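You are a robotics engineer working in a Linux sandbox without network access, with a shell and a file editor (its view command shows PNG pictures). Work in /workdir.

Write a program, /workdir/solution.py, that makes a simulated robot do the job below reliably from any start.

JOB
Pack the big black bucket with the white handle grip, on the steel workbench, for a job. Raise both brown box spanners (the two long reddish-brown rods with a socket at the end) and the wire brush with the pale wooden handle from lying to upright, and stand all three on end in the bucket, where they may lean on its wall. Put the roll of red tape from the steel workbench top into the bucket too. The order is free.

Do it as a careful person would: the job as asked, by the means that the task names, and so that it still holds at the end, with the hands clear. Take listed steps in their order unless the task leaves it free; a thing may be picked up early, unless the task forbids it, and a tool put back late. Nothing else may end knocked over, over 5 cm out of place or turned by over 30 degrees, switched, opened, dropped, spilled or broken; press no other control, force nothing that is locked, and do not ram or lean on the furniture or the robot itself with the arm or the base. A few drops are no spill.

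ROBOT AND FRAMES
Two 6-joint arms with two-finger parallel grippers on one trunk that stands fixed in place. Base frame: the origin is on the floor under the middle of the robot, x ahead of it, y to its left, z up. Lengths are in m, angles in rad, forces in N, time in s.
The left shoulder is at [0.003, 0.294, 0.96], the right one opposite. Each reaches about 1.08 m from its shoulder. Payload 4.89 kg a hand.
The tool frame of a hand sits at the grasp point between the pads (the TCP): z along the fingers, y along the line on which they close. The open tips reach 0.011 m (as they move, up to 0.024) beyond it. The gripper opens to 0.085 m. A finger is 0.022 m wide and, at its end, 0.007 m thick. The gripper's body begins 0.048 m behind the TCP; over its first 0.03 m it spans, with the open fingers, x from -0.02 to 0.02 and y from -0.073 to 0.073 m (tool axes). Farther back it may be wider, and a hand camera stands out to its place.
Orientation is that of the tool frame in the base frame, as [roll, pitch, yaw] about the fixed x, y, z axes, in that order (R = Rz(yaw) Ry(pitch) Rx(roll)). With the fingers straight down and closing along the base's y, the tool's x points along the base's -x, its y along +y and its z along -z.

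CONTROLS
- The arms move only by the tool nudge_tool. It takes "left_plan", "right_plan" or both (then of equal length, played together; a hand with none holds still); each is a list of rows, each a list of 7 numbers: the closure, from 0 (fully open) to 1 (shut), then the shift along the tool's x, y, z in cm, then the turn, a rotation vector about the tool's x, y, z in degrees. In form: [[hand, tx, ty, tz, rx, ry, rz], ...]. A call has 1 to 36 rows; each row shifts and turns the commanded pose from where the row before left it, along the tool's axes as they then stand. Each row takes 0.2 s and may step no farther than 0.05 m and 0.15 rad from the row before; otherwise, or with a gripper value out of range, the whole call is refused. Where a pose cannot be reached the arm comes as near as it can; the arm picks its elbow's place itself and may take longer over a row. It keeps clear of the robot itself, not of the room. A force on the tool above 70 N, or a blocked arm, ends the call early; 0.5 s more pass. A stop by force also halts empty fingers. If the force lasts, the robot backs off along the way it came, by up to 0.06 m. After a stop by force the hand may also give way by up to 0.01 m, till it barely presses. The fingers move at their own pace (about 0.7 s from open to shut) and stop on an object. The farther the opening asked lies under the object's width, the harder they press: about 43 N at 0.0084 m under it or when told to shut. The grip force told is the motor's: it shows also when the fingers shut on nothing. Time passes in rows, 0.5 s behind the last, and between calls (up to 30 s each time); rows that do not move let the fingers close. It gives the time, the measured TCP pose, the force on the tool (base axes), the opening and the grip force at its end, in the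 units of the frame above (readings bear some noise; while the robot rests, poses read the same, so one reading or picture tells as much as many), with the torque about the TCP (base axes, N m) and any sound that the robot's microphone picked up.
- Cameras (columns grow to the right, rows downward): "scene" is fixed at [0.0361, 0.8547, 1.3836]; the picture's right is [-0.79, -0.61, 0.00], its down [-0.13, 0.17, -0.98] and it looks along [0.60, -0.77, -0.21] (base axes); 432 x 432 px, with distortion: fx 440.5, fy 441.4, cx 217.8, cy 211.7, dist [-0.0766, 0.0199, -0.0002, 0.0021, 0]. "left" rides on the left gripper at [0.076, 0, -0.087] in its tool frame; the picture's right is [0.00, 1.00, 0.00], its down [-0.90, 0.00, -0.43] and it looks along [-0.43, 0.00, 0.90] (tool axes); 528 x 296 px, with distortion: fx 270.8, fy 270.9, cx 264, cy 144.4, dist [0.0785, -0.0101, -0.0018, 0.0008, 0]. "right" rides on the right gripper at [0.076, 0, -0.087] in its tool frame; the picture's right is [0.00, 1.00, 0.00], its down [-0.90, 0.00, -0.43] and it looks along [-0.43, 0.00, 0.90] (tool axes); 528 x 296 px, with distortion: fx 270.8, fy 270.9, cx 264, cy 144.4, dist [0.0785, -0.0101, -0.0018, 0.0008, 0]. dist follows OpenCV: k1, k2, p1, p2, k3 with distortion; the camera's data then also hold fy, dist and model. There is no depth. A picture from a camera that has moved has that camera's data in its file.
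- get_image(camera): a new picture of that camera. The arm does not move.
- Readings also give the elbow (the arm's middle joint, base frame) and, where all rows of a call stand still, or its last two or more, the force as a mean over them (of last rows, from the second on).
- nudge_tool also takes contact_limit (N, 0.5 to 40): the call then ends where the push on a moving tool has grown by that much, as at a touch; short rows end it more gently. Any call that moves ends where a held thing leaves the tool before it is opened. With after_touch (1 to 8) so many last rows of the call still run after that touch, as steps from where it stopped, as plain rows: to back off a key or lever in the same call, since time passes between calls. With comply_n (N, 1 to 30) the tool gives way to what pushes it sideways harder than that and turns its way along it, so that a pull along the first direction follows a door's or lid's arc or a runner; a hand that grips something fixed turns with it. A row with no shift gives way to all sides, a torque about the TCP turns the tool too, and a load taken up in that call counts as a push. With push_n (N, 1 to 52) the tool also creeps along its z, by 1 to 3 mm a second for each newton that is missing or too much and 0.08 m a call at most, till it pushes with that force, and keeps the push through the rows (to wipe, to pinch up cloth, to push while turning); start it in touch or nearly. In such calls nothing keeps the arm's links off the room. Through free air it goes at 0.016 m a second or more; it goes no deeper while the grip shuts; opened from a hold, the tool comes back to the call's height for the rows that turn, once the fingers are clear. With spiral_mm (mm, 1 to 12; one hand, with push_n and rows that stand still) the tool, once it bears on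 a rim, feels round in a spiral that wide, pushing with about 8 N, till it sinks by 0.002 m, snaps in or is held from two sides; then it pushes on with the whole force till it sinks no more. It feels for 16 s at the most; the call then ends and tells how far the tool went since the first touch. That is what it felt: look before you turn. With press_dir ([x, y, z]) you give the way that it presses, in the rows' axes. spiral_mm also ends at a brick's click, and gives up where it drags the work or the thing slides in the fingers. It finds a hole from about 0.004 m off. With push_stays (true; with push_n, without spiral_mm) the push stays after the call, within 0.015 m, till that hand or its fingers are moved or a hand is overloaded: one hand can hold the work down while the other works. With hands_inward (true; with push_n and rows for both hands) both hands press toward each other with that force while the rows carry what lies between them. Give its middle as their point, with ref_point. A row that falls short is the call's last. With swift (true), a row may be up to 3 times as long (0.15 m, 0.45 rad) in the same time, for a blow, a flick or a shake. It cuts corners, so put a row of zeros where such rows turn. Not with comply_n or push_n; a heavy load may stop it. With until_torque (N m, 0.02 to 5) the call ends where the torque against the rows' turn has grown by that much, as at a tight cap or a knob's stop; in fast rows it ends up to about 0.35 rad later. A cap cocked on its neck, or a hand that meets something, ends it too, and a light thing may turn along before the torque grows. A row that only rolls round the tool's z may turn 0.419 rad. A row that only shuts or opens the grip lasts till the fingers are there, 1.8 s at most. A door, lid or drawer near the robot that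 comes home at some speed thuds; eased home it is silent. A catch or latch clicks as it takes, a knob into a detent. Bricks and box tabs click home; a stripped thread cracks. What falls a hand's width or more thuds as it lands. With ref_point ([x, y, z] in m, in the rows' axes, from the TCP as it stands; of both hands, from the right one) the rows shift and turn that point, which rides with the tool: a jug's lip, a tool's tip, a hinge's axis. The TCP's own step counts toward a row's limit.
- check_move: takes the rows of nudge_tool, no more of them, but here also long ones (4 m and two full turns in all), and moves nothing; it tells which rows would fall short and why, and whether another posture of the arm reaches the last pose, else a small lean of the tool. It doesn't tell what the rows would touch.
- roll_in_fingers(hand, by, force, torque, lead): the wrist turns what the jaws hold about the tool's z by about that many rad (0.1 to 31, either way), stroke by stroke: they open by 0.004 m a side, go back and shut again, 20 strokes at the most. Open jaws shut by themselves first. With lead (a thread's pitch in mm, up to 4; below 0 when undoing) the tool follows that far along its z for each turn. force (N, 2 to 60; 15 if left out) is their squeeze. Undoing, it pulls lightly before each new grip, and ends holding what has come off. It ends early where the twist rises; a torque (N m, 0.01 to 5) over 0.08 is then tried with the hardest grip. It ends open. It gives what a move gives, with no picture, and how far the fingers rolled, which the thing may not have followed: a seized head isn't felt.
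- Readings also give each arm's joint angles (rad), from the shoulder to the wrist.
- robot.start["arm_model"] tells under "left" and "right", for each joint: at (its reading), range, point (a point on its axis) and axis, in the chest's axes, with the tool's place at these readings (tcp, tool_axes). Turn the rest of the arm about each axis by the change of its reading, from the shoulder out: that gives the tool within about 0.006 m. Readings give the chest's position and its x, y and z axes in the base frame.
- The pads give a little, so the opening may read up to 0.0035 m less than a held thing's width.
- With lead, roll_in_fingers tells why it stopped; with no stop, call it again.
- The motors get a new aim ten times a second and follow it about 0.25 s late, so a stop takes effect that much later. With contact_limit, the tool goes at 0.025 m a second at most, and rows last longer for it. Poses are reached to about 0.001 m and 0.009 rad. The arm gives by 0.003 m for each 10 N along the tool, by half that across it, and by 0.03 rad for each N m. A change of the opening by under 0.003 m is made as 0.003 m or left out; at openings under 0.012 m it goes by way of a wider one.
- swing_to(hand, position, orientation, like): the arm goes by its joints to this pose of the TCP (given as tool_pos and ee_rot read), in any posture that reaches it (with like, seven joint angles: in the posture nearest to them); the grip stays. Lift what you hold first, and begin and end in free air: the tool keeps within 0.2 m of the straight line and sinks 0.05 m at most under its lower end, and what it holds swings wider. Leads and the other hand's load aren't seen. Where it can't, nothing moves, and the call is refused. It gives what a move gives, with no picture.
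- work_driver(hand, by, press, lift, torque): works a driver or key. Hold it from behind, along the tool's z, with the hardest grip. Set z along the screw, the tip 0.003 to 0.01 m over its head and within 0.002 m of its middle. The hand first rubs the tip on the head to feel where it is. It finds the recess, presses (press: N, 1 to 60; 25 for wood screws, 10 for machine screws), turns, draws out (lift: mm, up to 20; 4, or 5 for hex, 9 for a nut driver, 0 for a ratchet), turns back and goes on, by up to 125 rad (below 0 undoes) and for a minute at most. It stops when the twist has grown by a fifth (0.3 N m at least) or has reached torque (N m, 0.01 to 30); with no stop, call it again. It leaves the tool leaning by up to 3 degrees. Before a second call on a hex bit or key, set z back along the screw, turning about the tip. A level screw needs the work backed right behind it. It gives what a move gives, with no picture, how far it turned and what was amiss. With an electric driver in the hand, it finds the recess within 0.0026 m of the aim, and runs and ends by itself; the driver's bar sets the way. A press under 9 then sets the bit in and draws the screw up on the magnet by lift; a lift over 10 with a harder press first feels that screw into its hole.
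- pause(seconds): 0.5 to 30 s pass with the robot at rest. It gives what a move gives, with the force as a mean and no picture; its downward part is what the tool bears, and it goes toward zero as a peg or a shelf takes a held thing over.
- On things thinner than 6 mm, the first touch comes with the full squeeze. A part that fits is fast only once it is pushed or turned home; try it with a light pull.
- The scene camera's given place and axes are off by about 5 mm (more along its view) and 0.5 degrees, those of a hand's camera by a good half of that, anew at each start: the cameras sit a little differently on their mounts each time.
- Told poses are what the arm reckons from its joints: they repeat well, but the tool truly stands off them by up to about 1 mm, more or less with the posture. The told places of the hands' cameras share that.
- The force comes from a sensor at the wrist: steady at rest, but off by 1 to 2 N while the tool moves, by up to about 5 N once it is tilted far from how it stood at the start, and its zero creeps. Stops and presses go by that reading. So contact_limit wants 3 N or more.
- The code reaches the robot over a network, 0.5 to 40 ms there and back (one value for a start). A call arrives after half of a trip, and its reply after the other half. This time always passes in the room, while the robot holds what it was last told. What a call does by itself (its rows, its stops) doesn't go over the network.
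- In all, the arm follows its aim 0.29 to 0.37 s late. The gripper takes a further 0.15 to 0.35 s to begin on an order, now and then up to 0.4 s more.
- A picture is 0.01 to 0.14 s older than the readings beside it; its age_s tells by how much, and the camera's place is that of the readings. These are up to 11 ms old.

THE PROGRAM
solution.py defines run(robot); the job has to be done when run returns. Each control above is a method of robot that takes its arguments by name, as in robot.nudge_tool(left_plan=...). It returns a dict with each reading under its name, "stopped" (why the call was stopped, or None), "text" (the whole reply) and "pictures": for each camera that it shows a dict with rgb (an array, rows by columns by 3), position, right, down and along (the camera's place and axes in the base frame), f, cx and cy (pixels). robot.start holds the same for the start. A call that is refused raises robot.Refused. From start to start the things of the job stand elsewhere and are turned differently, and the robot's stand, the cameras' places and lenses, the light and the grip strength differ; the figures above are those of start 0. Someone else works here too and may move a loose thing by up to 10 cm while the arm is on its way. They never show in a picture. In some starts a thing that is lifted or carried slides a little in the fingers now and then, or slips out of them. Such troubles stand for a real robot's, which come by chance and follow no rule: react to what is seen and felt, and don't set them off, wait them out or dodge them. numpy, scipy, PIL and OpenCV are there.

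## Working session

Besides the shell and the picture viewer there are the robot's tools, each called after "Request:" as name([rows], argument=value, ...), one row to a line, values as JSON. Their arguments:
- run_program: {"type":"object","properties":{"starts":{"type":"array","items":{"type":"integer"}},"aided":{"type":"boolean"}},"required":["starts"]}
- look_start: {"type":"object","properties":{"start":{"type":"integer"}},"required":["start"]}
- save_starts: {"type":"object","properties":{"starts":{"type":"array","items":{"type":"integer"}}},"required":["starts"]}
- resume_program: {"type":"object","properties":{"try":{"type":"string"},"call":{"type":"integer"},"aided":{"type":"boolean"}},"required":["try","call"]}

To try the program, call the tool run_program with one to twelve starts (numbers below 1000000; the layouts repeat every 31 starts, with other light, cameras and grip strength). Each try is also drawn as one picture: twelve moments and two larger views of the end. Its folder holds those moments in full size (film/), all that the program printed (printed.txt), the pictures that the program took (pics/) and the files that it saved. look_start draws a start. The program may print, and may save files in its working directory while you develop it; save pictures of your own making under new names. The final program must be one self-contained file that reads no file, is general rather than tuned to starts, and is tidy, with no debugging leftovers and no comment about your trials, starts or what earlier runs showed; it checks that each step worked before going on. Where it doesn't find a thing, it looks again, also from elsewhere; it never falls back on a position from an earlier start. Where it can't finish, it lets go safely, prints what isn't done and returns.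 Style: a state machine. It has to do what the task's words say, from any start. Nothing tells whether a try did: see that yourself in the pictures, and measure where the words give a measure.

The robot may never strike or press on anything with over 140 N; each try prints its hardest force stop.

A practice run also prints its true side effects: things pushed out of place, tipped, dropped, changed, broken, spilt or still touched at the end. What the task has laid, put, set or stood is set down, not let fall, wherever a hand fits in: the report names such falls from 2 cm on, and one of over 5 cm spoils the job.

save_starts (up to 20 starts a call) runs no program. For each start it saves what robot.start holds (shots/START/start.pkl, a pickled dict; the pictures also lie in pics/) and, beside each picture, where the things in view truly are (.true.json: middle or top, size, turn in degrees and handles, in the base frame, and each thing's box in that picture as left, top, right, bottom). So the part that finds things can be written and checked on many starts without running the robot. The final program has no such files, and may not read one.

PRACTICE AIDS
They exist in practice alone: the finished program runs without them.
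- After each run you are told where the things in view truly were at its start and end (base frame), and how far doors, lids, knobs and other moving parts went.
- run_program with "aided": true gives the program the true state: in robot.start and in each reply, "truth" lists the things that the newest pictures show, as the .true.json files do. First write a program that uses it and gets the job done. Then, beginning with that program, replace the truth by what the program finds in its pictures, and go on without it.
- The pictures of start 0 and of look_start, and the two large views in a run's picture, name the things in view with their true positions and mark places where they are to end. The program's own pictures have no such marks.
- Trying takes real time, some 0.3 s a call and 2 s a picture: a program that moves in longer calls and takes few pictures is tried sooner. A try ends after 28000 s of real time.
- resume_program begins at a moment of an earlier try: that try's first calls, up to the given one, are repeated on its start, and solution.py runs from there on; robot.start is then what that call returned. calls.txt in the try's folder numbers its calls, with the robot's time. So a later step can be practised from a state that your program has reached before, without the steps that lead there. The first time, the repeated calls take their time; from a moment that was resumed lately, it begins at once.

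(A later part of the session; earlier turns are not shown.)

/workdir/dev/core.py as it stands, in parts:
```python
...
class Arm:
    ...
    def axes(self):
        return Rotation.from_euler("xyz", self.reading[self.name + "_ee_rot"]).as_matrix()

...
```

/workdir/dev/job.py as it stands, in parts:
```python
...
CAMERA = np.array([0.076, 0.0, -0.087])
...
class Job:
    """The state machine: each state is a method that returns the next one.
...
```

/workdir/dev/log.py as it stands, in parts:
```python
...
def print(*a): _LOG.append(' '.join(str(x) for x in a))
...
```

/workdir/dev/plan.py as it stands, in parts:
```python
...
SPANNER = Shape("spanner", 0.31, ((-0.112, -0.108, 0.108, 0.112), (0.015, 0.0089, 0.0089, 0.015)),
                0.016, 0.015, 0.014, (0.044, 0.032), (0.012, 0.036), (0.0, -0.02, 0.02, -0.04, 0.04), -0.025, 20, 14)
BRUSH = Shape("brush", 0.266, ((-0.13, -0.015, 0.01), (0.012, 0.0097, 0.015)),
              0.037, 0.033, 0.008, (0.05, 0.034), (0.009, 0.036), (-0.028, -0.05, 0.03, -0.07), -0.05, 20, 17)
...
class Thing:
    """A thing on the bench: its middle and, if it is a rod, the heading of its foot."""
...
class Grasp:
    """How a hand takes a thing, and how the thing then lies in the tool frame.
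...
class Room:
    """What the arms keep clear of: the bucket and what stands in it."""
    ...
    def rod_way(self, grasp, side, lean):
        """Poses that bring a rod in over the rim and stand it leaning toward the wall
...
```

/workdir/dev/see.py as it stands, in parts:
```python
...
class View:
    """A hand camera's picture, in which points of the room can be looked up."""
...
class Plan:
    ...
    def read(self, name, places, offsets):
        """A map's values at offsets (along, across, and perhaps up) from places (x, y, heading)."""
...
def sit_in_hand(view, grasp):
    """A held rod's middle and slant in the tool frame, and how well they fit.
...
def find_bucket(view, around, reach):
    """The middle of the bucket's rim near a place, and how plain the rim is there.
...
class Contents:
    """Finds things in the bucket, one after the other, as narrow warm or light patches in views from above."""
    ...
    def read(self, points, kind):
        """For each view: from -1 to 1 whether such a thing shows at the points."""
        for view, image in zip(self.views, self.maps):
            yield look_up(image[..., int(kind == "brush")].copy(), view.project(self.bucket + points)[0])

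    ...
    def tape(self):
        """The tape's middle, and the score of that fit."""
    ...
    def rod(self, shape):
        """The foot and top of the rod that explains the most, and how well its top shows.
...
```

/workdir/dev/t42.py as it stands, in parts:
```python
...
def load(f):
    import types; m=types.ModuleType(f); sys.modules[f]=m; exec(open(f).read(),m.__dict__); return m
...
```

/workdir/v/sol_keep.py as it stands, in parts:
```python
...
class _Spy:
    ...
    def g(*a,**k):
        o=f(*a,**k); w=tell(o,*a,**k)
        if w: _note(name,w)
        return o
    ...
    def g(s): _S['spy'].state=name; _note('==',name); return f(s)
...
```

View /workdir/v/a.png

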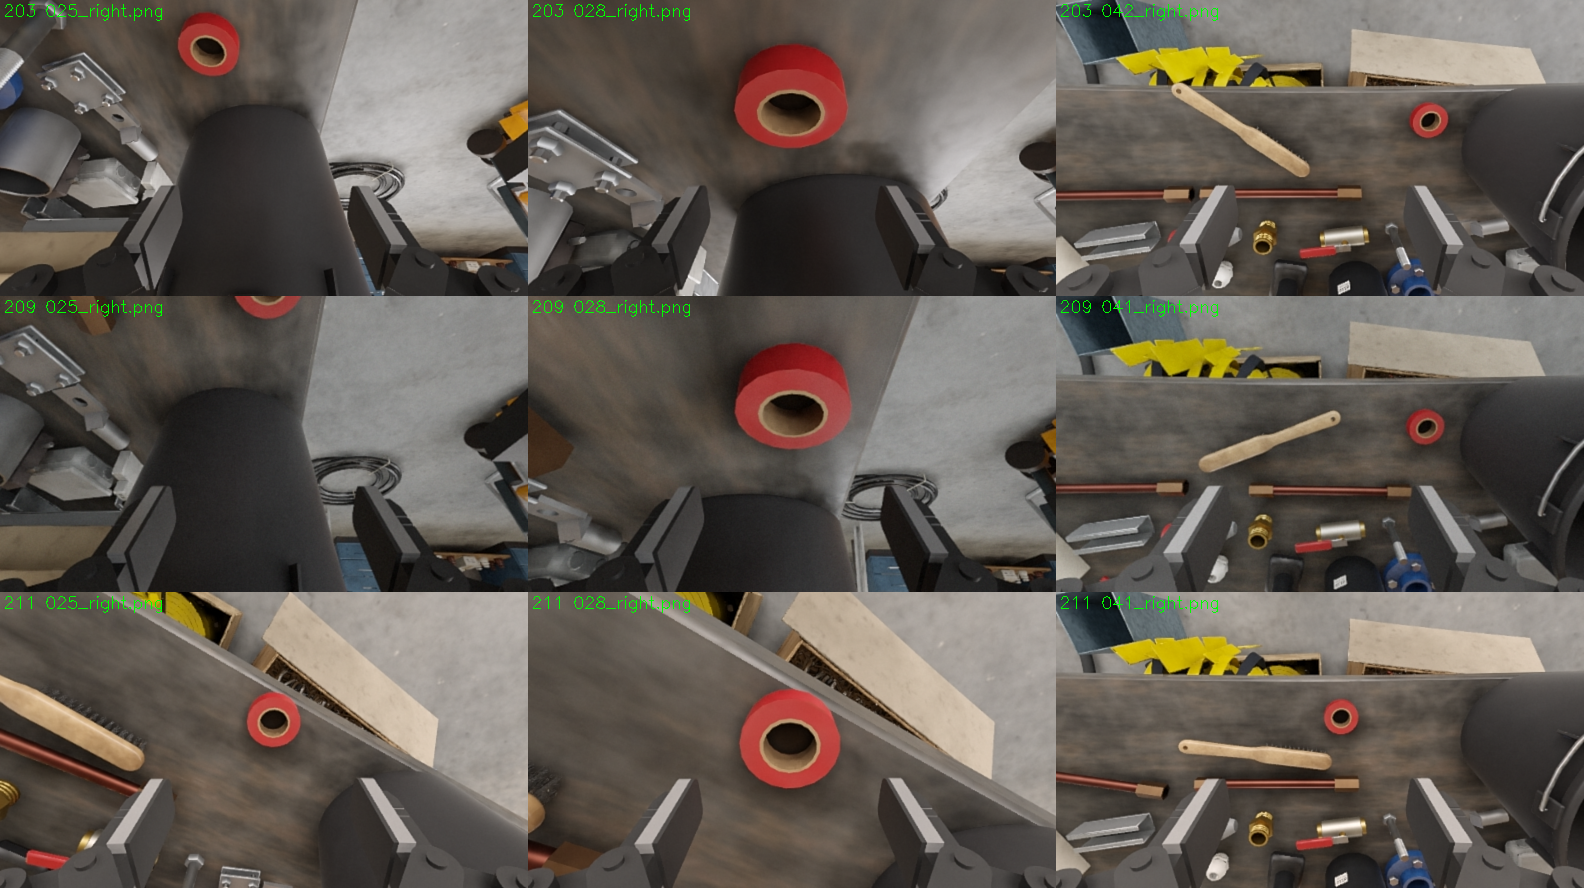

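Request:
run_program(starts=[213,214,215,216,217,218,219,220,221,222,223,224])

```text
start 213: the program ran to its end; ended at 475 s after 187 calls; force stops 0; side effects: none; picture: runs/025_start213/film.png
truly, at the start (base frame, m): box spanner middle [0.685, -0.21, 0.865], turned 86.0 degrees; bucket middle [0.66, 0.31, 0.982], turned -90.0 degrees; box spanner middle [0.76, -0.135, 0.865], turned -90.0 degrees; wire brush middle [0.615, -0.225, 0.87], turned 97.0 degrees; insulating tape middle [0.65, 0.111, 0.859], turned -19.0 degrees; bucket handle middle [0.527, 0.31, 1.088], turned to 93.0 degrees (shut 93.0, open -93.0)
truly, at the end (base frame, m): box spanner middle [0.702, 0.236, 1.007], turned -59.0 degrees; bucket middle [0.659, 0.311, 0.982], turned -90.0 degrees; box spanner middle [0.66, 0.397, 1.006], turned -90.0 degrees; wire brush middle [0.744, 0.334, 0.983], turned -165.0 degrees; insulating tape middle [0.633, 0.294, 0.863], turned -125.0 degrees; bucket handle middle [0.526, 0.312, 1.088], turned to 93.0 degrees (shut 93.0, open -93.0)
truly, parts that move: bucket handle turns from 93 (shut) to -93 (open) degrees: 93 at the start, 93 to 93 on the way, 93 at the end; bench vice jaw slides from 0 (shut) to 80 (open) mm: 60 at the start, 60 to 60 on the way, 60 at the end; ball valve lever turns from 0 (shut) to 90 (open) degrees: 0 at the start, 0 to 0 on the way, 0 at the end; carton flap turns from -90 (shut) to 172 (open) degrees: 115.6 at the start, 115.6 to 115.6 on the way, 115.6 at the end; bench vice screw turns from 0 (shut) to 4800 (open) degrees: 3600 at the start, 3600 to 3600 on the way, 3600 at the end; carton flap turns from -90 (shut) to 172 (open) degrees: 115.6 at the start, 115.6 to 115.6 on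 the way, 115.6 at the end; carton flap turns from -90 (shut) to 172 (open) degrees: 125.5 at the start, 125.5 to 125.5 on the way, 125.5 at the end
Done: the tape lies in the bucket, and the brush and both spanners stand in it.

start 214: the program ran to its end; ended at 485 s after 187 calls; force stops 0; side effects: none; picture: runs/025_start214/film.png
truly, at the start (base frame, m): box spanner middle [0.812, -0.45, 0.865], turned -97.0 degrees; bucket middle [0.76, 0.36, 0.982], turned -90.0 degrees; box spanner middle [0.86, -0.085, 0.865], turned -90.0 degrees; wire brush middle [0.767, -0.098, 0.87], turned 93.0 degrees; insulating tape middle [0.741, 0.097, 0.859], turned -27.0 degrees; bucket handle middle [0.627, 0.36, 1.088], turned to 93.0 degrees (shut 93.0, open -93.0)
truly, at the end (base frame, m): box spanner middle [0.807, 0.286, 1.007], turned 120.0 degrees; bucket middle [0.76, 0.359, 0.982], turned -91.0 degrees; box spanner middle [0.762, 0.446, 1.007], turned -89.0 degrees; wire brush middle [0.848, 0.385, 0.984], turned -165.0 degrees; insulating tape middle [0.729, 0.346, 0.863], turned -27.0 degrees; bucket handle middle [0.627, 0.36, 1.088], turned to 93.0 degrees (shut 93.0, open -93.0)
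truly, parts that move: bucket handle turns from 93 (shut) to -93 (open) degrees: 93 at the start, 93 to 93 on the way, 93 at the end; bench vice jaw slides from 0 (shut) to 80 (open) mm: 60 at the start, 60 to 60 on the way, 60 at the end; ball valve lever turns from 0 (shut) to 90 (open) degrees: 0 at the start, 0 to 0 on the way, 0 at the end; right workbench drawer slides from 0 (shut) to 360 (open) mm: 0 at the start, 0 to 0 on the way, 0 at the end; carton flap turns from -90 (shut) to 172 (open) degrees: 115.6 at the start, 20 to 115.6 on the way, 115.6 at the end; bench vice screw turns from 0 (shut) to 4800 (open) degrees: 3600 at the start, 3600 to 3600 on the way, 3600 at the end; carton flap turns from -90 (shut) to 172 (open) degrees: 115.6 at the start, 115.6 to 115.6 on the way, 115.6 at the end; carton flap turns from -90 (shut) to 172 (open) degrees: 125.5 at the start, 125.5 to 125.5 on the way, 125.5 at the end
Done: the tape lies in the bucket, and the brush and both spanners stand in it.

start 215: the program ran to its end; ended at 445 s after 173 calls; force stops 0; side effects: none; picture: runs/025_start215/film.png
truly, at the start (base frame, m): box spanner middle [0.716, -0.369, 0.865], turned -137.0 degrees; bucket middle [0.71, 0.41, 0.982], turned -90.0 degrees; box spanner middle [0.81, -0.035, 0.865], turned -90.0 degrees; wire brush middle [0.679, -0.081, 0.87], turned -52.0 degrees; insulating tape middle [0.802, 0.18, 0.859], turned -21.0 degrees; bucket handle middle [0.577, 0.41, 1.088], turned to 93.0 degrees (shut 93.0, open -93.0)
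truly, at the end (base frame, m): box spanner middle [0.755, 0.337, 1.007], turned 120.0 degrees; bucket middle [0.709, 0.411, 0.982], turned -90.0 degrees; box spanner middle [0.709, 0.498, 1.007], turned 91.0 degrees; wire brush middle [0.795, 0.433, 0.983], turned -165.0 degrees; insulating tape middle [0.684, 0.391, 0.863], turned -106.0 degrees; bucket handle middle [0.577, 0.411, 1.088], turned to 93.0 degrees (shut 93.0, open -93.0)
truly, parts that move: bucket handle turns from 93 (shut) to -93 (open) degrees: 93 at the start, 93 to 93 on the way, 93 at the end; bench vice jaw slides from 0 (shut) to 80 (open) mm: 60 at the start, 60 to 60 on the way, 60 at the end; ball valve lever turns from 0 (shut) to 90 (open) degrees: 0 at the start, 0 to 0 on the way, 0 at the end; carton flap turns from -90 (shut) to 172 (open) degrees: 115.6 at the start, 20 to 115.6 on the way, 115.6 at the end; bench vice screw turns from 0 (shut) to 4800 (open) degrees: 3600 at the start, 3600 to 3600 on the way, 3600 at the end; carton flap turns from -90 (shut) to 172 (open) degrees: 115.6 at the start, 115.6 to 115.6 on the way, 115.6 at the end; carton flap turns from -90 (shut) to 172 (open) degrees: 125.5 at the start, 125.5 to 125.5 on the way, 125.5 at the end
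Done: the tape lies in the bucket, and the brush and both spanners stand in it.

start 216: the program ran to its end; ended at 602 s after 243 calls; force stops 0; side effects: wire brush leans, it doesn't stand upright; picture: runs/025_start216/film.png
truly, at the start (base frame, m): box spanner middle [0.842, -0.462, 0.865], turned -82.0 degrees; bucket middle [0.76, 0.31, 0.982], turned -90.0 degrees; box spanner middle [0.86, -0.135, 0.865], turned -90.0 degrees; wire brush middle [0.77, -0.113, 0.87], turned 110.0 degrees; insulating tape middle [0.751, 0.111, 0.859], turned 12.0 degrees; bucket handle middle [0.627, 0.31, 1.088], turned to 93.0 degrees (shut 93.0, open -93.0)
truly, at the end (base frame, m): box spanner middle [0.76, 0.396, 1.006], turned -94.0 degrees; bucket middle [0.757, 0.31, 0.982], turned -92.0 degrees; box spanner middle [0.8, 0.234, 1.007], turned 120.0 degrees; wire brush middle [0.747, 0.308, 0.947], turned 1.0 degrees; insulating tape middle [0.729, 0.297, 0.863], turned -37.0 degrees; bucket handle middle [0.625, 0.314, 1.088], turned to 93.0 degrees (shut 93.0, open -93.0)
truly, parts that move: bucket handle turns from 93 (shut) to -93 (open) degrees: 93 at the start, 93 to 93 on the way, 93 at the end; bench vice jaw slides from 0 (shut) to 80 (open) mm: 60 at the start, 60 to 60 on the way, 60 at the end; ball valve lever turns from 0 (shut) to 90 (open) degrees: 0 at the start, 0 to 0 on the way, 0 at the end; carton flap turns from -90 (shut) to 172 (open) degrees: 115.6 at the start, 20 to 115.6 on the way, 20 at the end; bench vice screw turns from 0 (shut) to 4800 (open) degrees: 3600 at the start, 3600 to 3600 on the way, 3600 at the end; carton flap turns from -90 (shut) to 172 (open) degrees: 115.6 at the start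, 115.6 to 115.6 on the way, 115.6 at the end; carton flap turns from -90 (shut) to 172 (open) degrees: 125.5 at the start, 125.5 to 125.5 on the way, 125.5 at the end
Setback: stopped in row 7 (left hand): the held thing left the tool; the commanded pose is now the measured one
Setback: the spanner at (0.85, -0.46) is no longer there
Setback: stopped in row 5 (right hand): the held thing left the tool; the commanded pose is now the measured one
Done: the tape lies in the bucket, and the brush and both spanners stand in it.

start 217: the program ran to its end; ended at 606 s after 244 calls; force stops 0; side effects: none; picture: runs/025_start217/film.png
truly, at the start (base frame, m): box spanner middle [0.853, -0.445, 0.865], turned -89.0 degrees; bucket middle [0.76, 0.36, 0.982], turned -90.0 degrees; box spanner middle [0.86, -0.085, 0.865], turned -90.0 degrees; wire brush middle [0.718, -0.137, 0.87], turned -75.0 degrees; insulating tape middle [0.756, 0.062, 0.859], turned 81.0 degrees; bucket handle middle [0.627, 0.36, 1.088], turned to 93.0 degrees (shut 93.0, open -93.0)
truly, at the end (base frame, m): box spanner middle [0.807, 0.289, 1.007], turned 125.0 degrees; bucket middle [0.76, 0.36, 0.982], turned -90.0 degrees; box spanner middle [0.756, 0.453, 1.008], turned -77.0 degrees; wire brush middle [0.852, 0.384, 0.984], turned -165.0 degrees; insulating tape middle [0.725, 0.346, 0.863], turned -13.0 degrees; bucket handle middle [0.627, 0.36, 1.088], turned to 93.0 degrees (shut 93.0, open -93.0)
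truly, parts that move: bucket handle turns from 93 (shut) to -93 (open) degrees: 93 at the start, 93 to 93 on the way, 93 at the end; bench vice jaw slides from 0 (shut) to 80 (open) mm: 60 at the start, 60 to 60 on the way, 60 at the end; ball valve lever turns from 0 (shut) to 90 (open) degrees: 0 at the start, 0 to 0 on the way, 0 at the end; carton flap turns from -90 (shut) to 172 (open) degrees: 115.6 at the start, 20 to 115.6 on the way, 20 at the end; bench vice screw turns from 0 (shut) to 4800 (open) degrees: 3600 at the start, 3600 to 3600 on the way, 3600 at the end; carton flap turns from -90 (shut) to 172 (open) degrees: 115.6 at the start, 115.6 to 115.6 on the way, 115.6 at the end; carton flap turns from -90 (shut) to 172 (open) degrees: 125.5 at the start, 125.5 to 125.5 on the way, 125.5 at the end; right workbench drawer slides from 0 (shut) to 360 (open) mm: 0 at the start, 0 to 0 on the way, 0 at the end
Setback: the tape at (0.76, 0.06) is no longer there
Setback: stopped in row 5 (right hand): the held thing left the tool; the commanded pose is now the measured one
Setback: stopped in row 7 (left hand): the held thing left the tool; the commanded pose is now the measured one
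Done: the tape lies in the bucket, and the brush and both spanners stand in it.

start 218: the program ran to its end; ended at 503 s after 203 calls; force stops 0; side effects: none; picture: runs/025_start218/film.png
truly, at the start (base frame, m): box spanner middle [0.81, -0.415, 0.865], turned -90.0 degrees; bucket middle [0.71, 0.36, 0.982], turned -90.0 degrees; box spanner middle [0.807, -0.011, 0.865], turned 91.0 degrees; wire brush middle [0.74, -0.048, 0.87], turned -84.0 degrees; insulating tape middle [0.703, 0.164, 0.859], turned -67.0 degrees; bucket handle middle [0.577, 0.36, 1.088], turned to 93.0 degrees (shut 93.0, open -93.0)
truly, at the end (base frame, m): box spanner middle [0.712, 0.447, 1.007], turned -90.0 degrees; bucket middle [0.71, 0.36, 0.982], turned -90.0 degrees; box spanner middle [0.752, 0.285, 1.007], turned -58.0 degrees; wire brush middle [0.797, 0.381, 0.983], turned -165.0 degrees; insulating tape middle [0.676, 0.344, 0.863], turned -94.0 degrees; bucket handle middle [0.577, 0.361, 1.088], turned to 93.0 degrees (shut 93.0, open -93.0)
truly, parts that move: bucket handle turns from 93 (shut) to -93 (open) degrees: 93 at the start, 93 to 93 on the way, 93 at the end; bench vice jaw slides from 0 (shut) to 80 (open) mm: 60 at the start, 60 to 60 on the way, 60 at the end; ball valve lever turns from 0 (shut) to 90 (open) degrees: 0 at the start, 0 to 0 on the way, 0 at the end; carton flap turns from -90 (shut) to 172 (open) degrees: 115.6 at the start, 20 to 115.6 on the way, 20 at the end; carton flap turns from -90 (shut) to 172 (open) degrees: 115.6 at the start, 115.6 to 115.6 on the way, 115.6 at the end; carton flap turns from -90 (shut) to 172 (open) degrees: 125.5 at the start, 125.5 to 125.5 on the way, 125.5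 at the end; bench vice screw turns from 0 (shut) to 4800 (open) degrees: 3600 at the start, 3600 to 3600 on the way, 3600 at the end
Setback: the tape is not in the fingers
Done: the tape lies in the bucket, and the brush and both spanners stand in it.

start 219: the program ran to its end; ended at 467 s after 186 calls; force stops 0; side effects: none; picture: runs/025_start219/film.png
truly, at the start (base frame, m): box spanner middle [0.76, -0.415, 0.865], turned -90.0 degrees; bucket middle [0.66, 0.36, 0.982], turned -90.0 degrees; box spanner middle [0.76, -0.085, 0.865], turned -90.0 degrees; wire brush middle [0.667, -0.174, 0.87], turned 83.0 degrees; insulating tape middle [0.625, 0.109, 0.859], turned 56.0 degrees; bucket handle middle [0.527, 0.36, 1.088], turned to 93.0 degrees (shut 93.0, open -93.0)
truly, at the end (base frame, m): box spanner middle [0.66, 0.451, 1.007], turned -88.0 degrees; bucket middle [0.659, 0.362, 0.982], turned -90.0 degrees; box spanner middle [0.702, 0.288, 1.006], turned 122.0 degrees; wire brush middle [0.746, 0.384, 0.983], turned -165.0 degrees; insulating tape middle [0.626, 0.35, 0.863], turned -51.0 degrees; bucket handle middle [0.526, 0.361, 1.088], turned to 93.0 degrees (shut 93.0, open -93.0); bench vice jaw middle [0.614, -0.68, 0.953], slid to 0.06 (shut 0.0, open 0.08)
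truly, parts that move: bucket handle turns from 93 (shut) to -93 (open) degrees: 93 at the start, 93 to 93 on the way, 93 at the end; bench vice jaw slides from 0 (shut) to 80 (open) mm: 60 at the start, 60 to 60 on the way, 60 at the end; ball valve lever turns from 0 (shut) to 90 (open) degrees: 0 at the start, 0 to 0 on the way, 0 at the end; left workbench drawer slides from 0 (shut) to 360 (open) mm: 0 at the start, 0 to 0 on the way, 0 at the end; right workbench drawer slides from 0 (shut) to 360 (open) mm: 0 at the start, 0 to 0 on the way, 0 at the end; carton flap turns from -90 (shut) to 172 (open) degrees: 115.6 at the start, 20 to 115.6 on the way, 20 at the end; carton flap turns from -90 (shut) to 172 (open) degrees: 115.6 at the start, 115.6 to 115.6 on the way, 115.6 at the end; carton flap turns from -90 (shut) to 172 (open) degrees: 125.5 at the start, 125.5 to 125.5 on the way, 125.5 at the end
Done: the tape lies in the bucket, and the brush and both spanners stand in it.

start 220: the program ran to its end; ended at 498 s after 204 calls; force stops 0; side effects: none; picture: runs/025_start220/film.png
truly, at the start (base frame, m): box spanner middle [0.729, -0.455, 0.865], turned -109.0 degrees; bucket middle [0.71, 0.31, 0.982], turned -90.0 degrees; box spanner middle [0.738, -0.131, 0.865], turned -75.0 degrees; wire brush middle [0.632, -0.132, 0.87], turned -83.0 degrees; insulating tape middle [0.805, 0.093, 0.859], turned 19.0 degrees; bucket handle middle [0.577, 0.31, 1.088], turned to 93.0 degrees (shut 93.0, open -93.0)
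truly, at the end (base frame, m): box spanner middle [0.755, 0.237, 1.007], turned 125.0 degrees; bucket middle [0.709, 0.31, 0.982], turned -90.0 degrees; box spanner middle [0.707, 0.399, 1.007], turned -88.0 degrees; wire brush middle [0.783, 0.329, 0.986], turned -165.0 degrees; insulating tape middle [0.676, 0.296, 0.863], turned -36.0 degrees; bucket handle middle [0.577, 0.31, 1.088], turned to 93.0 degrees (shut 93.0, open -93.0)
truly, parts that move: bucket handle turns from 93 (shut) to -93 (open) degrees: 93 at the start, 93 to 93 on the way, 93 at the end; bench vice jaw slides from 0 (shut) to 80 (open) mm: 60 at the start, 60 to 60 on the way, 60 at the end; ball valve lever turns from 0 (shut) to 90 (open) degrees: 0 at the start, 0 to 0 on the way, 0 at the end; carton flap turns from -90 (shut) to 172 (open) degrees: 115.6 at the start, 20 to 115.6 on the way, 20 at the end; bench vice screw turns from 0 (shut) to 4800 (open) degrees: 3600 at the start, 3600 to 3600 on the way, 3600 at the end; carton flap turns from -90 (shut) to 172 (open) degrees: 115.6 at the start, 115.6 to 115.6 on the way, 115.6 at the end; carton flap turns from -90 (shut) to 172 (open) degrees: 125.5 at the start, 125.5 to 125.5 on the way, 125.5 at the end
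Setback: stopped in row 4 (right hand): the held thing left the tool; the commanded pose is now the measured one
Done: the tape lies in the bucket, and the brush and both spanners stand in it.

start 221: the program ran to its end; ended at 477 s after 186 calls; force stops 0; side effects: none; picture: runs/025_start221/film.png
truly, at the start (base frame, m): box spanner middle [0.713, -0.443, 0.865], turned -118.0 degrees; bucket middle [0.66, 0.41, 0.982], turned -90.0 degrees; box spanner middle [0.76, -0.035, 0.865], turned -90.0 degrees; wire brush middle [0.602, -0.002, 0.87], turned -101.0 degrees; insulating tape middle [0.691, 0.129, 0.859], turned 79.0 degrees; bucket handle middle [0.527, 0.41, 1.088], turned to 93.0 degrees (shut 93.0, open -93.0)
truly, at the end (base frame, m): box spanner middle [0.701, 0.337, 1.006], turned 121.0 degrees; bucket middle [0.659, 0.411, 0.982], turned -90.0 degrees; box spanner middle [0.66, 0.499, 1.007], turned 90.0 degrees; wire brush middle [0.745, 0.434, 0.983], turned -165.0 degrees; insulating tape middle [0.626, 0.394, 0.863], turned -18.0 degrees; bucket handle middle [0.526, 0.411, 1.088], turned to 93.0 degrees (shut 93.0, open -93.0); bench vice jaw middle [0.614, -0.63, 0.953], slid to 0.06 (shut 0.0, open 0.08); bench vice screw middle [0.474, -0.63, 0.874], turned to 3600.0 degrees (shut 0.0, open 4800.0)
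truly, parts that move: bucket handle turns from 93 (shut) to -93 (open) degrees: 93 at the start, 93 to 93 on the way, 93 at the end; bench vice jaw slides from 0 (shut) to 80 (open) mm: 60 at the start, 60 to 60 on the way, 60 at the end; bench vice screw turns from 0 (shut) to 4800 (open) degrees: 3600 at the start, 3600 to 3600 on the way, 3600 at the end; ball valve lever turns from 0 (shut) to 90 (open) degrees: 0 at the start, 0 to 0 on the way, 0 at the end; carton flap turns from -90 (shut) to 172 (open) degrees: 115.6 at the start, 20 to 115.6 on the way, 115.6 at the end; carton flap turns from -90 (shut) to 172 (open) degrees: 115.6 at the start, 115.6 to 115.6 on the way, 115.6 at the end; carton flap turns from -90 (shut) to 172 (open) degrees: 125.5 at the start, 125.5 to 125.5 on the way, 125.5 at the end
Done: the tape lies in the bucket, and the brush and both spanners stand in it.

start 222: the program ran to its end; ended at 473 s after 187 calls; force stops 0; side effects: none; picture: runs/025_start222/film.png
truly, at the start (base frame, m): box spanner middle [0.81, -0.415, 0.865], turned -90.0 degrees; bucket middle [0.71, 0.36, 0.982], turned -90.0 degrees; box spanner middle [0.829, -0.001, 0.865], turned -88.0 degrees; wire brush middle [0.726, -0.076, 0.87], turned 82.0 degrees; insulating tape middle [0.639, 0.151, 0.859], turned -50.0 degrees; bucket handle middle [0.577, 0.36, 1.088], turned to 93.0 degrees (shut 93.0, open -93.0)
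truly, at the end (base frame, m): box spanner middle [0.753, 0.287, 1.007], turned 125.0 degrees; bucket middle [0.708, 0.361, 0.982], turned -90.0 degrees; box spanner middle [0.705, 0.447, 1.006], turned -89.0 degrees; wire brush middle [0.792, 0.381, 0.983], turned -165.0 degrees; insulating tape middle [0.663, 0.35, 0.863], turned -73.0 degrees; bucket handle middle [0.575, 0.362, 1.088], turned to 93.0 degrees (shut 93.0, open -93.0)
truly, parts that move: bucket handle turns from 93 (shut) to -93 (open) degrees: 93 at the start, 93 to 93 on the way, 93 at the end; bench vice jaw slides from 0 (shut) to 80 (open) mm: 60 at the start, 60 to 60 on the way, 60 at the end; ball valve lever turns from 0 (shut) to 90 (open) degrees: 0 at the start, 0 to 0 on the way, 0 at the end; left workbench drawer slides from 0 (shut) to 360 (open) mm: 0 at the start, 0 to 0 on the way, 0 at the end; carton flap turns from -90 (shut) to 172 (open) degrees: 115.6 at the start, 20 to 115.6 on the way, 20 at the end; carton flap turns from -90 (shut) to 172 (open) degrees: 115.6 at the start, 115.6 to 115.6 on the way, 115.6 at the end; carton flap turns from -90 (shut) to 172 (open) degrees: 125.5 at the start, 125.5 to 125.5 on the way, 125.5 at the end
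Done: the tape lies in the bucket, and the brush and both spanners stand in it.

start 223: the program ran to its end; ended at 846 s after 344 calls; force stops 0; side effects: none; picture: runs/025_start223/film.png
truly, at the start (base frame, m): box spanner middle [0.747, -0.442, 0.865], turned -95.0 degrees; bucket middle [0.71, 0.36, 0.982], turned -90.0 degrees; box spanner middle [0.81, -0.085, 0.865], turned -90.0 degrees; wire brush middle [0.715, -0.083, 0.87], turned -85.0 degrees; insulating tape middle [0.768, 0.122, 0.859], turned 171.0 degrees; bucket handle middle [0.577, 0.36, 1.088], turned to 93.0 degrees (shut 93.0, open -93.0)
truly, at the end (base frame, m): box spanner middle [0.754, 0.287, 1.006], turned 124.0 degrees; bucket middle [0.71, 0.36, 0.982], turned -90.0 degrees; box spanner middle [0.71, 0.447, 1.006], turned -90.0 degrees; wire brush middle [0.784, 0.38, 0.982], turned -173.0 degrees; insulating tape middle [0.677, 0.35, 0.863], turned -144.0 degrees; bucket handle middle [0.577, 0.36, 1.088], turned to 93.0 degrees (shut 93.0, open -93.0)
truly, parts that move: bucket handle turns from 93 (shut) to -93 (open) degrees: 93 at the start, 93 to 93 on the way, 93 at the end; bench vice jaw slides from 0 (shut) to 80 (open) mm: 60 at the start, 60 to 60 on the way, 60 at the end; ball valve lever turns from 0 (shut) to 90 (open) degrees: 0 at the start, 0 to 0 on the way, 0 at the end; carton flap turns from -90 (shut) to 172 (open) degrees: 115.6 at the start, 20 to 115.6 on the way, 20 at the end; bench vice screw turns from 0 (shut) to 4800 (open) degrees: 3600 at the start, 3600 to 3600 on the way, 3600 at the end; carton flap turns from -90 (shut) to 172 (open) degrees: 115.6 at the start, 115.6 to 115.6 on the way, 115.6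 at the end; carton flap turns from -90 (shut) to 172 (open) degrees: 125.5 at the start, 125.5 to 125.5 on the way, 125.5 at the end
Setback: the tape at (0.77, 0.12) is no longer there
Setback: stopped in row 5 (left hand): the held thing left the tool; the commanded pose is now the measured one
Setback: stopped in row 8 (left hand): the held thing left the tool; the commanded pose is now the measured one
Setback: stopped in row 4 (left hand): the held thing left the tool; the commanded pose is now the measured one
Setback: stopped in row 5 (left hand): the held thing left the tool; the commanded pose is now the measured one
Setback: stopped in row 5 (right hand): the held thing left the tool; the commanded pose is now the measured one
Setback: stopped in row 7 (left hand): the held thing left the tool; the commanded pose is now the measured one
Done: the tape lies in the bucket, and the brush and both spanners stand in it.

start 224: the program ran to its end; ended at 465 s after 186 calls; force stops 0; side effects: none; picture: runs/025_start224/film.png
truly, at the start (base frame, m): box spanner middle [0.76, -0.415, 0.865], turned -90.0 degrees; bucket middle [0.66, 0.36, 0.982], turned -90.0 degrees; box spanner middle [0.76, -0.085, 0.865], turned -90.0 degrees; wire brush middle [0.615, -0.164, 0.87], turned 79.0 degrees; insulating tape middle [0.609, 0.105, 0.859], turned 170.0 degrees; bucket handle middle [0.527, 0.36, 1.088], turned to 93.0 degrees (shut 93.0, open -93.0)
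truly, at the end (base frame, m): box spanner middle [0.705, 0.285, 1.007], turned 120.0 degrees; bucket middle [0.66, 0.36, 0.982], turned -90.0 degrees; box spanner middle [0.662, 0.448, 1.007], turned -89.0 degrees; wire brush middle [0.748, 0.382, 0.983], turned -165.0 degrees; insulating tape middle [0.626, 0.344, 0.863], turned 144.0 degrees; bucket handle middle [0.527, 0.361, 1.088], turned to 93.0 degrees (shut 93.0, open -93.0); bench vice jaw middle [0.614, -0.68, 0.953], slid to 0.06 (shut 0.0, open 0.08)
truly, parts that move: bucket handle turns from 93 (shut) to -93 (open) degrees: 93 at the start, 93 to 93 on the way, 93 at the end; bench vice jaw slides from 0 (shut) to 80 (open) mm: 60 at the start, 60 to 60 on the way, 60 at the end; ball valve lever turns from 0 (shut) to 90 (open) degrees: 0 at the start, 0 to 0 on the way, 0 at the end; carton flap turns from -90 (shut) to 172 (open) degrees: 115.6 at the start, 20 to 115.6 on the way, 20 at the end; bench vice screw turns from 0 (shut) to 4800 (open) degrees: 3600 at the start, 3600 to 3600 on the way, 3600 at the end; carton flap turns from -90 (shut) to 172 (open) degrees: 115.6 at the start, 115.6 to 115.6 on the way, 115.6 at the end; carton flap turns from -90 (shut) to 172 (open) degrees: 125.5 at the start, 125.5 to 125.5 on the way, 125.5 at the end
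Done: the tape lies in the bucket, and the brush and both spanners stand in it.
```

```bash
cd /workdir; tail -22 runs/025_start216/calls.txt | tr '\n' ';'; python3 - <<'E'
import glob,numpy as np,cv2,os
from PIL import Image
d='/workdir/runs/025_start216'
fs=sorted(f for f in glob.glob(d+'/pics/*.png') if not os.path.basename(f).startswith('000'))
print([os.path.basename(f)[:5] for f in fs[-16:]])
ims=[]
for f in fs[-6:]:
    im=(255*(np.array(Image.open(f).convert('RGB'))/255.)**(1/1.3)).astype(np.uint8); cv2.putText(im,os.path.basename(f),(3,16),0,0.55,(0,255,0)); ims.append(im)
Image.fromarray(np.vstack([np.hstack(ims[i:i+2]) for i in (0,2,4)])).save('/workdir/v/a.png')
E
```

```text
222 532.7 s get_image;223 539.6 s nudge_tool;224 539.6 s get_image;225 542.6 s nudge_tool;226 544.8 s nudge_tool;227 547.3 s nudge_tool;228 547.3 s get_image;229 555.6 s nudge_tool;230 557.5 s nudge_tool;231 557.5 s get_image;232 566.5 s nudge_tool;233 566.6 s get_image;234 573.1 s nudge_tool;235 574.6 s nudge_tool;236 577.1 s nudge_tool;237 578.6 s nudge_tool;238 584.7 s nudge_tool;239 584.7 s get_image;240 593.3 s nudge_tool;241 595.2 s nudge_tool;242 595.3 s get_image;243 601.8 s nudge_tool;['232_l', '236_l', '239_r', '241_r', '243_r', '246_r', '249_r', '254_r', '259_r', '264_l', '266_l', '270_l', '273_l', '276_l', '282_l', '285_l']
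```

View /workdir/v/a.png

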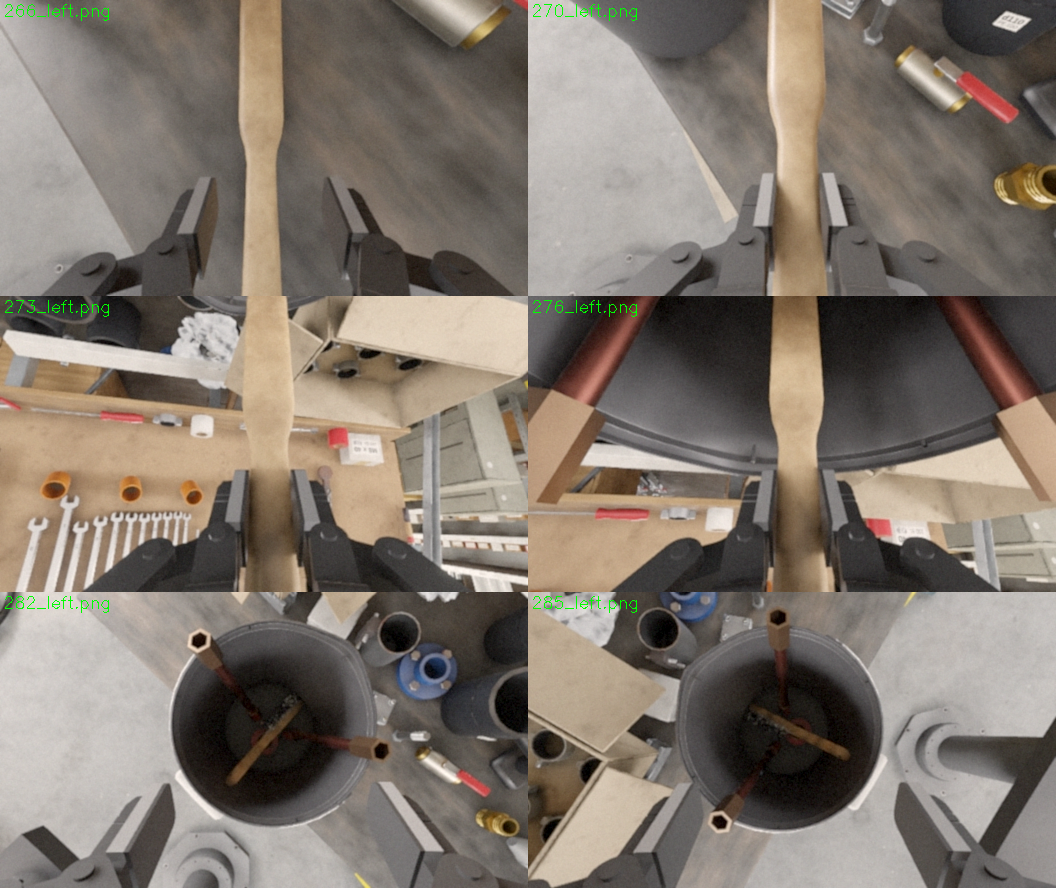

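```bash
cd /workdir && cat > dev/t43.py <<'E'
# brush/spanner: lean at the half-way look vs. final
import glob,re,sys,numpy as np,pickle
kind=sys.argv[1]
for f in sorted(sum([glob.glob(f'runs/{p}*/log.txt') for p in sys.argv[2:]],[])):
    L=open(f).read().split('\n'); b=None; o=''
    rel=[i for i,l in enumerate(L) if '== release' in l]
    for l in L:
        m=re.match(r'\s+T \d+ bucket \[([-\d.]+), ([-\d.]+)',l)
        if m: b=np.array([float(m[1]),float(m[2])]); break
    for r in rel:
        pl=[l for l in L[:r] if '] plan ' in l][-1]
        if kind not in pl: continue
        T=lambda ls:[re.match(r'\s+T \d+ %s \[([-\d.]+), ([-\d.]+), ([-\d.]+)\] yaw ([-\d.]+) tilt (\d+) \[([\d.]+)'%kind,l) for l in ls if re.match(r'\s+T \d+ '+kind,l)]
        a=T(L[r-8:r]); z=T(L[r:r+6])
        if not a or not z: continue
        a,z=a[-1],z[0]; rad=lambda m:np.hypot(float(m[1])-b[0],float(m[2])-b[1])
        sits=[l.split()[3] for l in L[r-14:r] if 'sit_in' in l]; way=re.findall(r'[-\d.]+',[l for l in L[:r] if 'way_in' in l][-1].split('way_in')[1])
        t=[l for l in L[r-2:r] if 'touch' in l]; zt=float(re.findall(r'[-\d.]+',t[0].split('[')[1])[2]) if t else 0
        lie=[l for l in L[:r] if 'find_again close' in l][-1].split()[5]
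        print(f.split('/')[1],lie[:4] if lie[0]!='(' else '    ','sits',','.join(sits).ljust(9),'tool',way[4],'dz %3.0f'%(1000*(zt-float(way[2]))),'| mid tilt',a[5],'yaw',a[4],'| end tilt',z[5],'r %.3f'%rad(z),'z',z[3])
E
python3 dev/t43.py brush 017 021 023
```

```text
017_start101      sits -2,-2,-0  tool -33. dz   5 | mid tilt 79 yaw -164.0 | end tilt 69 r 0.092 z 0.984
017_start102      sits -2,-4,-4  tool -33. dz  10 | mid tilt 79 yaw -165.0 | end tilt 67 r 0.088 z 0.983
017_start103      sits -0,-0,-2  tool -33. dz  14 | mid tilt 80 yaw -166.0 | end tilt 67 r 0.087 z 0.983
017_start104      sits -0,-2,-2  tool -33. dz   7 | mid tilt 80 yaw -163.0 | end tilt 68 r 0.090 z 0.983
017_start105      sits 0,6,4     tool -36. dz   8 | mid tilt 89 yaw -158.0 | end tilt 87 r 0.083 z 0.986
017_start106      sits -2,-2,-2  tool -33. dz  10 | mid tilt 79 yaw -167.0 | end tilt 68 r 0.088 z 0.983
017_start107      sits -0,-0,-2  tool -33. dz   6 | mid tilt 79 yaw -165.0 | end tilt 68 r 0.088 z 0.983
017_start108      sits -2,-4,-6  tool -33. dz   4 | mid tilt 79 yaw -165.0 | end tilt 68 r 0.089 z 0.983
017_start109      sits -0,-4,-2  tool -36. dz   7 | mid tilt 82 yaw -163.0 | end tilt 71 r 0.095 z 0.985
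017_start110      sits -2,-0,-2  tool -33. dz   7 | mid tilt 79 yaw -164.0 | end tilt 68 r 0.088 z 0.983
017_start111      sits -0,-4,-4  tool -36. dz   7 | mid tilt 81 yaw -165.0 | end tilt 71 r 0.117 z 0.984
017_start113      sits -4,4,0    tool -33. dz  -0 | mid tilt 83 yaw -167.0 | end tilt 87 r 0.063 z 0.986
021_start112      sits -2,-2,-2  tool -33. dz   9 | mid tilt 79 yaw -168.0 | end tilt 70 r 0.095 z 0.984
021_start114      sits -4,-2,-2  tool -33. dz   4 | mid tilt 79 yaw -165.0 | end tilt 67 r 0.088 z 0.983
021_start115      sits -0,-2,-4  tool -33. dz   8 | mid tilt 79 yaw -165.0 | end tilt 69 r 0.090 z 0.984
021_start116      sits -2,-2,-2  tool -33. dz   6 | mid tilt 79 yaw -165.0 | end tilt 68 r 0.090 z 0.983
021_start117      sits -2,-2,-4  tool -33. dz   6 | mid tilt 79 yaw -168.0 | end tilt 69 r 0.091 z 0.984
021_start118      sits 2,-2,-2   tool -33. dz  10 | mid tilt 79 yaw -163.0 | end tilt 68 r 0.090 z 0.983
021_start119      sits -2,-2,-4  tool -33. dz  14 | mid tilt 80 yaw -164.0 | end tilt 67 r 0.087 z 0.983
021_start120      sits 2,-4,-2   tool -33. dz  10 | mid tilt 80 yaw -164.0 | end tilt 68 r 0.090 z 0.983
021_start121      sits -4,-2,-4  tool -33. dz   8 | mid tilt 79 yaw -165.0 | end tilt 68 r 0.090 z 0.983
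021_start122      sits -4,-2,-0  tool -33. dz   5 | mid tilt 79 yaw -164.0 | end tilt 69 r 0.091 z 0.984
021_start123      sits 0,2,4     tool -33. dz   9 | mid tilt 84 yaw -168.0 | end tilt 87 r 0.059 z 0.986
023_start124      sits -2,-4,-4  tool -33. dz   4 | mid tilt 79 yaw -166.0 | end tilt 69 r 0.089 z 0.984
023_start125      sits -4,0,-0   tool -33. dz   5 | mid tilt 81 yaw -166.0 | end tilt 70 r 0.095 z 0.984
023_start126      sits 0,-2,-2   tool -33. dz   9 | mid tilt 79 yaw -163.0 | end tilt 68 r 0.089 z 0.983
023_start127      sits -2,0,-0   tool -33. dz   5 | mid tilt 79 yaw -165.0 | end tilt 68 r 0.089 z 0.983
023_start128      sits -2,2,4    tool -33. dz   6 | mid tilt 84 yaw -168.0 | end tilt 87 r 0.066 z 0.986
023_start129      sits -2,-2,-4  tool -33. dz   9 | mid tilt 79 yaw -165.0 | end tilt 68 r 0.088 z 0.983
023_start130      sits -2,2,2    tool -33. dz   9 | mid tilt 85 yaw -167.0 | end tilt 87 r 0.066 z 0.986
023_start131      sits -2,-2,-4  tool -33. dz  13 | mid tilt 77 yaw -164.0 | end tilt 67 r 0.086 z 0.983
023_start132      sits -2,-2,-2  tool -33. dz  12 | mid tilt 79 yaw -167.0 | end tilt 67 r 0.086 z 0.983
023_start133      sits -2,-0,-0  tool -33. dz   1 | mid tilt 81 yaw -166.0 | end tilt 71 r 0.095 z 0.984
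023_start150      sits -2,-2,-2  tool -33. dz   7 | mid tilt 80 yaw -165.0 | end tilt 68 r 0.087 z 0.983
```

```bash
cd /workdir
cat > dev/t44.py <<'E'
# Contents on the last two pictures of unaided runs
import glob,json,sys,os,types,numpy as np,cv2
from PIL import Image
m=types.ModuleType('m'); sys.modules['m']=m; exec(''.join(open(f'dev/{n}.py').read() for n in('core','plan','see','job')),m.__dict__); globals().update({k:v for k,v in m.__dict__.items() if k[0]!='_'})
def view(f,width=.085):
    j=json.load(open(f[:-4]+'.json')); p={k:(np.array(v) if isinstance(v,list) else v) for k,v in j.items()}; p['rgb']=np.array(Image.open(f).convert('RGB'))
    a,d=p['along'],p['down']; X=-.43*a-.9*d; Z=.9*a-.43*d; X/=np.linalg.norm(X); Z/=np.linalg.norm(Z); A=np.c_[X,p['right'],Z]
    return View(p,p['position']-A@CAMERA,A,width)
if __name__=='__main__':
  for d in sorted(sum([glob.glob(f'runs/{p}*') for p in sys.argv[1:]],[])):
    V=[view(f) for f in sorted(glob.glob(d+'/pics/*left.png'))[-2:]]
    c=np.mean([find_bucket(v,v.picture['position']*[1,1,0]+[.02,0,0],.13)[0] for v in V],0)
    C=Contents(V,c); o='%s tape %.2f'%(d[5:],C.tape()[1])
    for sh in(BRUSH,SPANNER,SPANNER):
        (f,t),s=C.rod(sh); o+=' | %s %2.0fdeg top %s s%.2f'%(sh.kind[:2],np.degrees(np.arccos((t-f)[2]/np.linalg.norm(t-f))),np.round(100*t[:2]).astype(int),s)
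    print(o)
E
python3 dev/t44.py 025 024_start20[1-5]
```

```text
024_start201 tape 0.95 | br 19deg top [12  2] s0.97 | sp 20deg top [  8 -11] s0.90 | sp 17deg top [ 0 14] s0.80
024_start202 tape 0.98 | br 17deg top [12  4] s0.99 | sp 18deg top [  8 -11] s0.84 | sp 15deg top [ 1 14] s0.75
024_start203 tape 0.99 | br 20deg top [12  1] s1.00 | sp 20deg top [  7 -12] s0.84 | sp 18deg top [ 0 13] s0.78
024_start204 tape 0.96 | br 16deg top [11  6] s0.91 | sp 20deg top [  7 -12] s0.91 | sp 18deg top [ 0 14] s0.75
024_start205 tape 0.98 | br  2deg top [5 2] s1.00 | sp 18deg top [  7 -12] s0.81 | sp 17deg top [ 1 14] s0.77
025_start213 tape 0.95 | br 17deg top [12  3] s0.97 | sp 20deg top [  7 -12] s0.95 | sp 18deg top [ 0 14] s0.76
025_start214 tape 0.85 | br 16deg top [12  4] s1.00 | sp 20deg top [  8 -12] s0.90 | sp 16deg top [ 0 14] s0.70
025_start215 tape 0.96 | br 15deg top [12  3] s0.99 | sp  8deg top [  7 -11] s0.90 | sp  7deg top [ 0 13] s0.81
025_start216 tape 0.48 | br 37deg top [-12  -1] s0.80 | sp 10deg top [  7 -11] s0.92 | sp 20deg top [ 0 13] s0.83
025_start217 tape 0.86 | br 15deg top [12  3] s1.00 | sp 17deg top [  8 -11] s0.91 | sp 13deg top [-1 14] s0.78
025_start218 tape 1.00 | br 18deg top [12  3] s0.97 | sp 23deg top [  7 -12] s0.90 | sp 18deg top [ 0 14] s0.78
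025_start219 tape 1.00 | br 16deg top [12  3] s0.98 | sp  8deg top [  7 -11] s0.89 | sp 17deg top [ 0 14] s0.71
025_start220 tape 0.98 | br  5deg top [8 2] s0.58 | sp 20deg top [  8 -12] s0.90 | sp 16deg top [ 0 13] s0.77
025_start221 tape 0.89 | br 17deg top [12  4] s0.98 | sp 20deg top [  7 -12] s0.86 | sp 18deg top [ 0 13] s0.81
025_start222 tape 0.79 | br 18deg top [12  3] s0.99 | sp 18deg top [  7 -12] s0.89 | sp 19deg top [ 0 13] s0.80
025_start223 tape 0.98 | br 20deg top [12  1] s0.99 | sp 18deg top [  8 -12] s0.82 | sp 24deg top [ 0 13] s0.84
025_start224 tape 0.94 | br 15deg top [12  3] s0.99 | sp 18deg top [  8 -12] s0.70 | sp 16deg top [ 0 14] s0.80
```

```bash
cd /workdir && cat > dev/t45.py <<'E'
exec(open('dev/t44.py').read().split("if __name__")[0])
import pickle
class R: start=pickle.load(open(sorted(glob.glob('shots/*/start.pkl'))[0],'rb'))
j=Job(R); d='runs/025_start216/pics/'
for n in (270,273,276):
    v=view(d+'%d_left.png'%n,.02); g=Grasp(j.left,Thing(BRUSH,(.7,0),70),0,40,-.05,.05)
    c,s,f=sit_in_hand(v,g); z=v.axes[:,2]; print(n,'turn %.1f fit %.2f'%(s-40,f),np.round(1000*(c-g.centre)),'tcp',np.round(v.position,3),'tool tilt %.0f'%np.degrees(np.arccos(-z[2])))
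V=[view(d+'%d_left.png'%n) for n in(282,285)]
c=np.mean([find_bucket(v,np.array([.76,.31,0]),.13)[0] for v in V],0); print(c)
for e in ((0,0),(.001,0),(-.001,0),(0,.001),(0,-.001)):
    C=Contents(V,c+[*e,0]); o='tape %.2f'%C.tape()[1]
    for sh in(BRUSH,SPANNER,SPANNER):
        (f,t),s=C.rod(sh); o+=' | %s %2.0fdeg foot %s top %s s%.2f'%(sh.kind[:2],np.degrees(np.arccos((t-f)[2]/np.linalg.norm(t-f))),np.round(100*f[:2]).astype(int),np.round(100*t[:2]).astype(int),s)
    print(o)
for b in ((.66,.41),(.71,.36),(.76,.31),(.76,.36)):
    room=Room(np.array([*b,0])); room.tape=np.array([-.033,-.013,.87])
    room.standing=[(np.array([.021,-.036,.854]),np.array([.068,-.117,1.152])),(np.array([0,.042,.854]),np.array([0,.135,1.152]))]
    o=str(b)
    for sl in (36,40,46,52):
        g.slant=sl; o+=' | %d:'%sl
        for lean in (17,19,21): o+=' %3.0f'%(1000*max(room.rod_way(g,s,lean)[1] for s in (0,15,30)))
    print(o)
E
python3 dev/t45.py
```

```text
270 turn 6.5 fit 0.74 [-3. -0.  3.] tcp [ 0.716 -0.052  1.082] tool tilt 40
273 turn 17.5 fit 0.57 [-15.  -0.  10.] tcp [0.734 0.307 1.368] tool tilt 46
276 turn 11.5 fit 0.77 [-12.  -0.   9.] tcp [0.783 0.313 1.17 ] tool tilt 39
[0.7592  0.30675 0.     ]
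tape 0.48 | br 30deg foot [2 0] top [-11  -2] s0.84 | sp 10deg foot [ 4 -7] top [  7 -11] s0.94 | sp 19deg foot [-1  3] top [ 1 13] s0.83
tape 0.48 | br 30deg foot [2 0] top [-11  -2] s0.84 | sp 10deg foot [ 4 -7] top [  7 -12] s0.93 | sp 19deg foot [-1  3] top [ 0 13] s0.85
tape 0.48 | br 30deg foot [2 0] top [-11  -2] s0.84 | sp 10deg foot [ 4 -7] top [  7 -11] s0.96 | sp 20deg foot [0 3] top [ 1 13] s0.84
tape 0.50 | br 29deg foot [2 0] top [-11  -2] s0.86 | sp 10deg foot [ 4 -7] top [  7 -12] s0.96 | sp 14deg foot [0 6] top [ 0 14] s0.77
tape 0.49 | br 27deg foot [ 1 -1] top [-11  -1] s0.82 | sp 11deg foot [ 4 -7] top [  7 -12] s0.93 | sp 19deg foot [-1  3] top [ 0 13] s0.84
(0.66, 0.41) | 36:  15  13   4 | 40:  15  13   4 | 46:  15  13   4 | 52:  12  13   4
(0.71, 0.36) | 36:  15  13   4 | 40:  15  13   4 | 46:  15  13   4 | 52:  12  13   4
(0.76, 0.31) | 36:  15  13   4 | 40:  15  13   4 | 46:  15  13   4 | 52:  12  13   4
(0.76, 0.36) | 36:  15  13   4 | 40:  15  13   4 | 46:  15  13   4 | 52:  12  13   4
```

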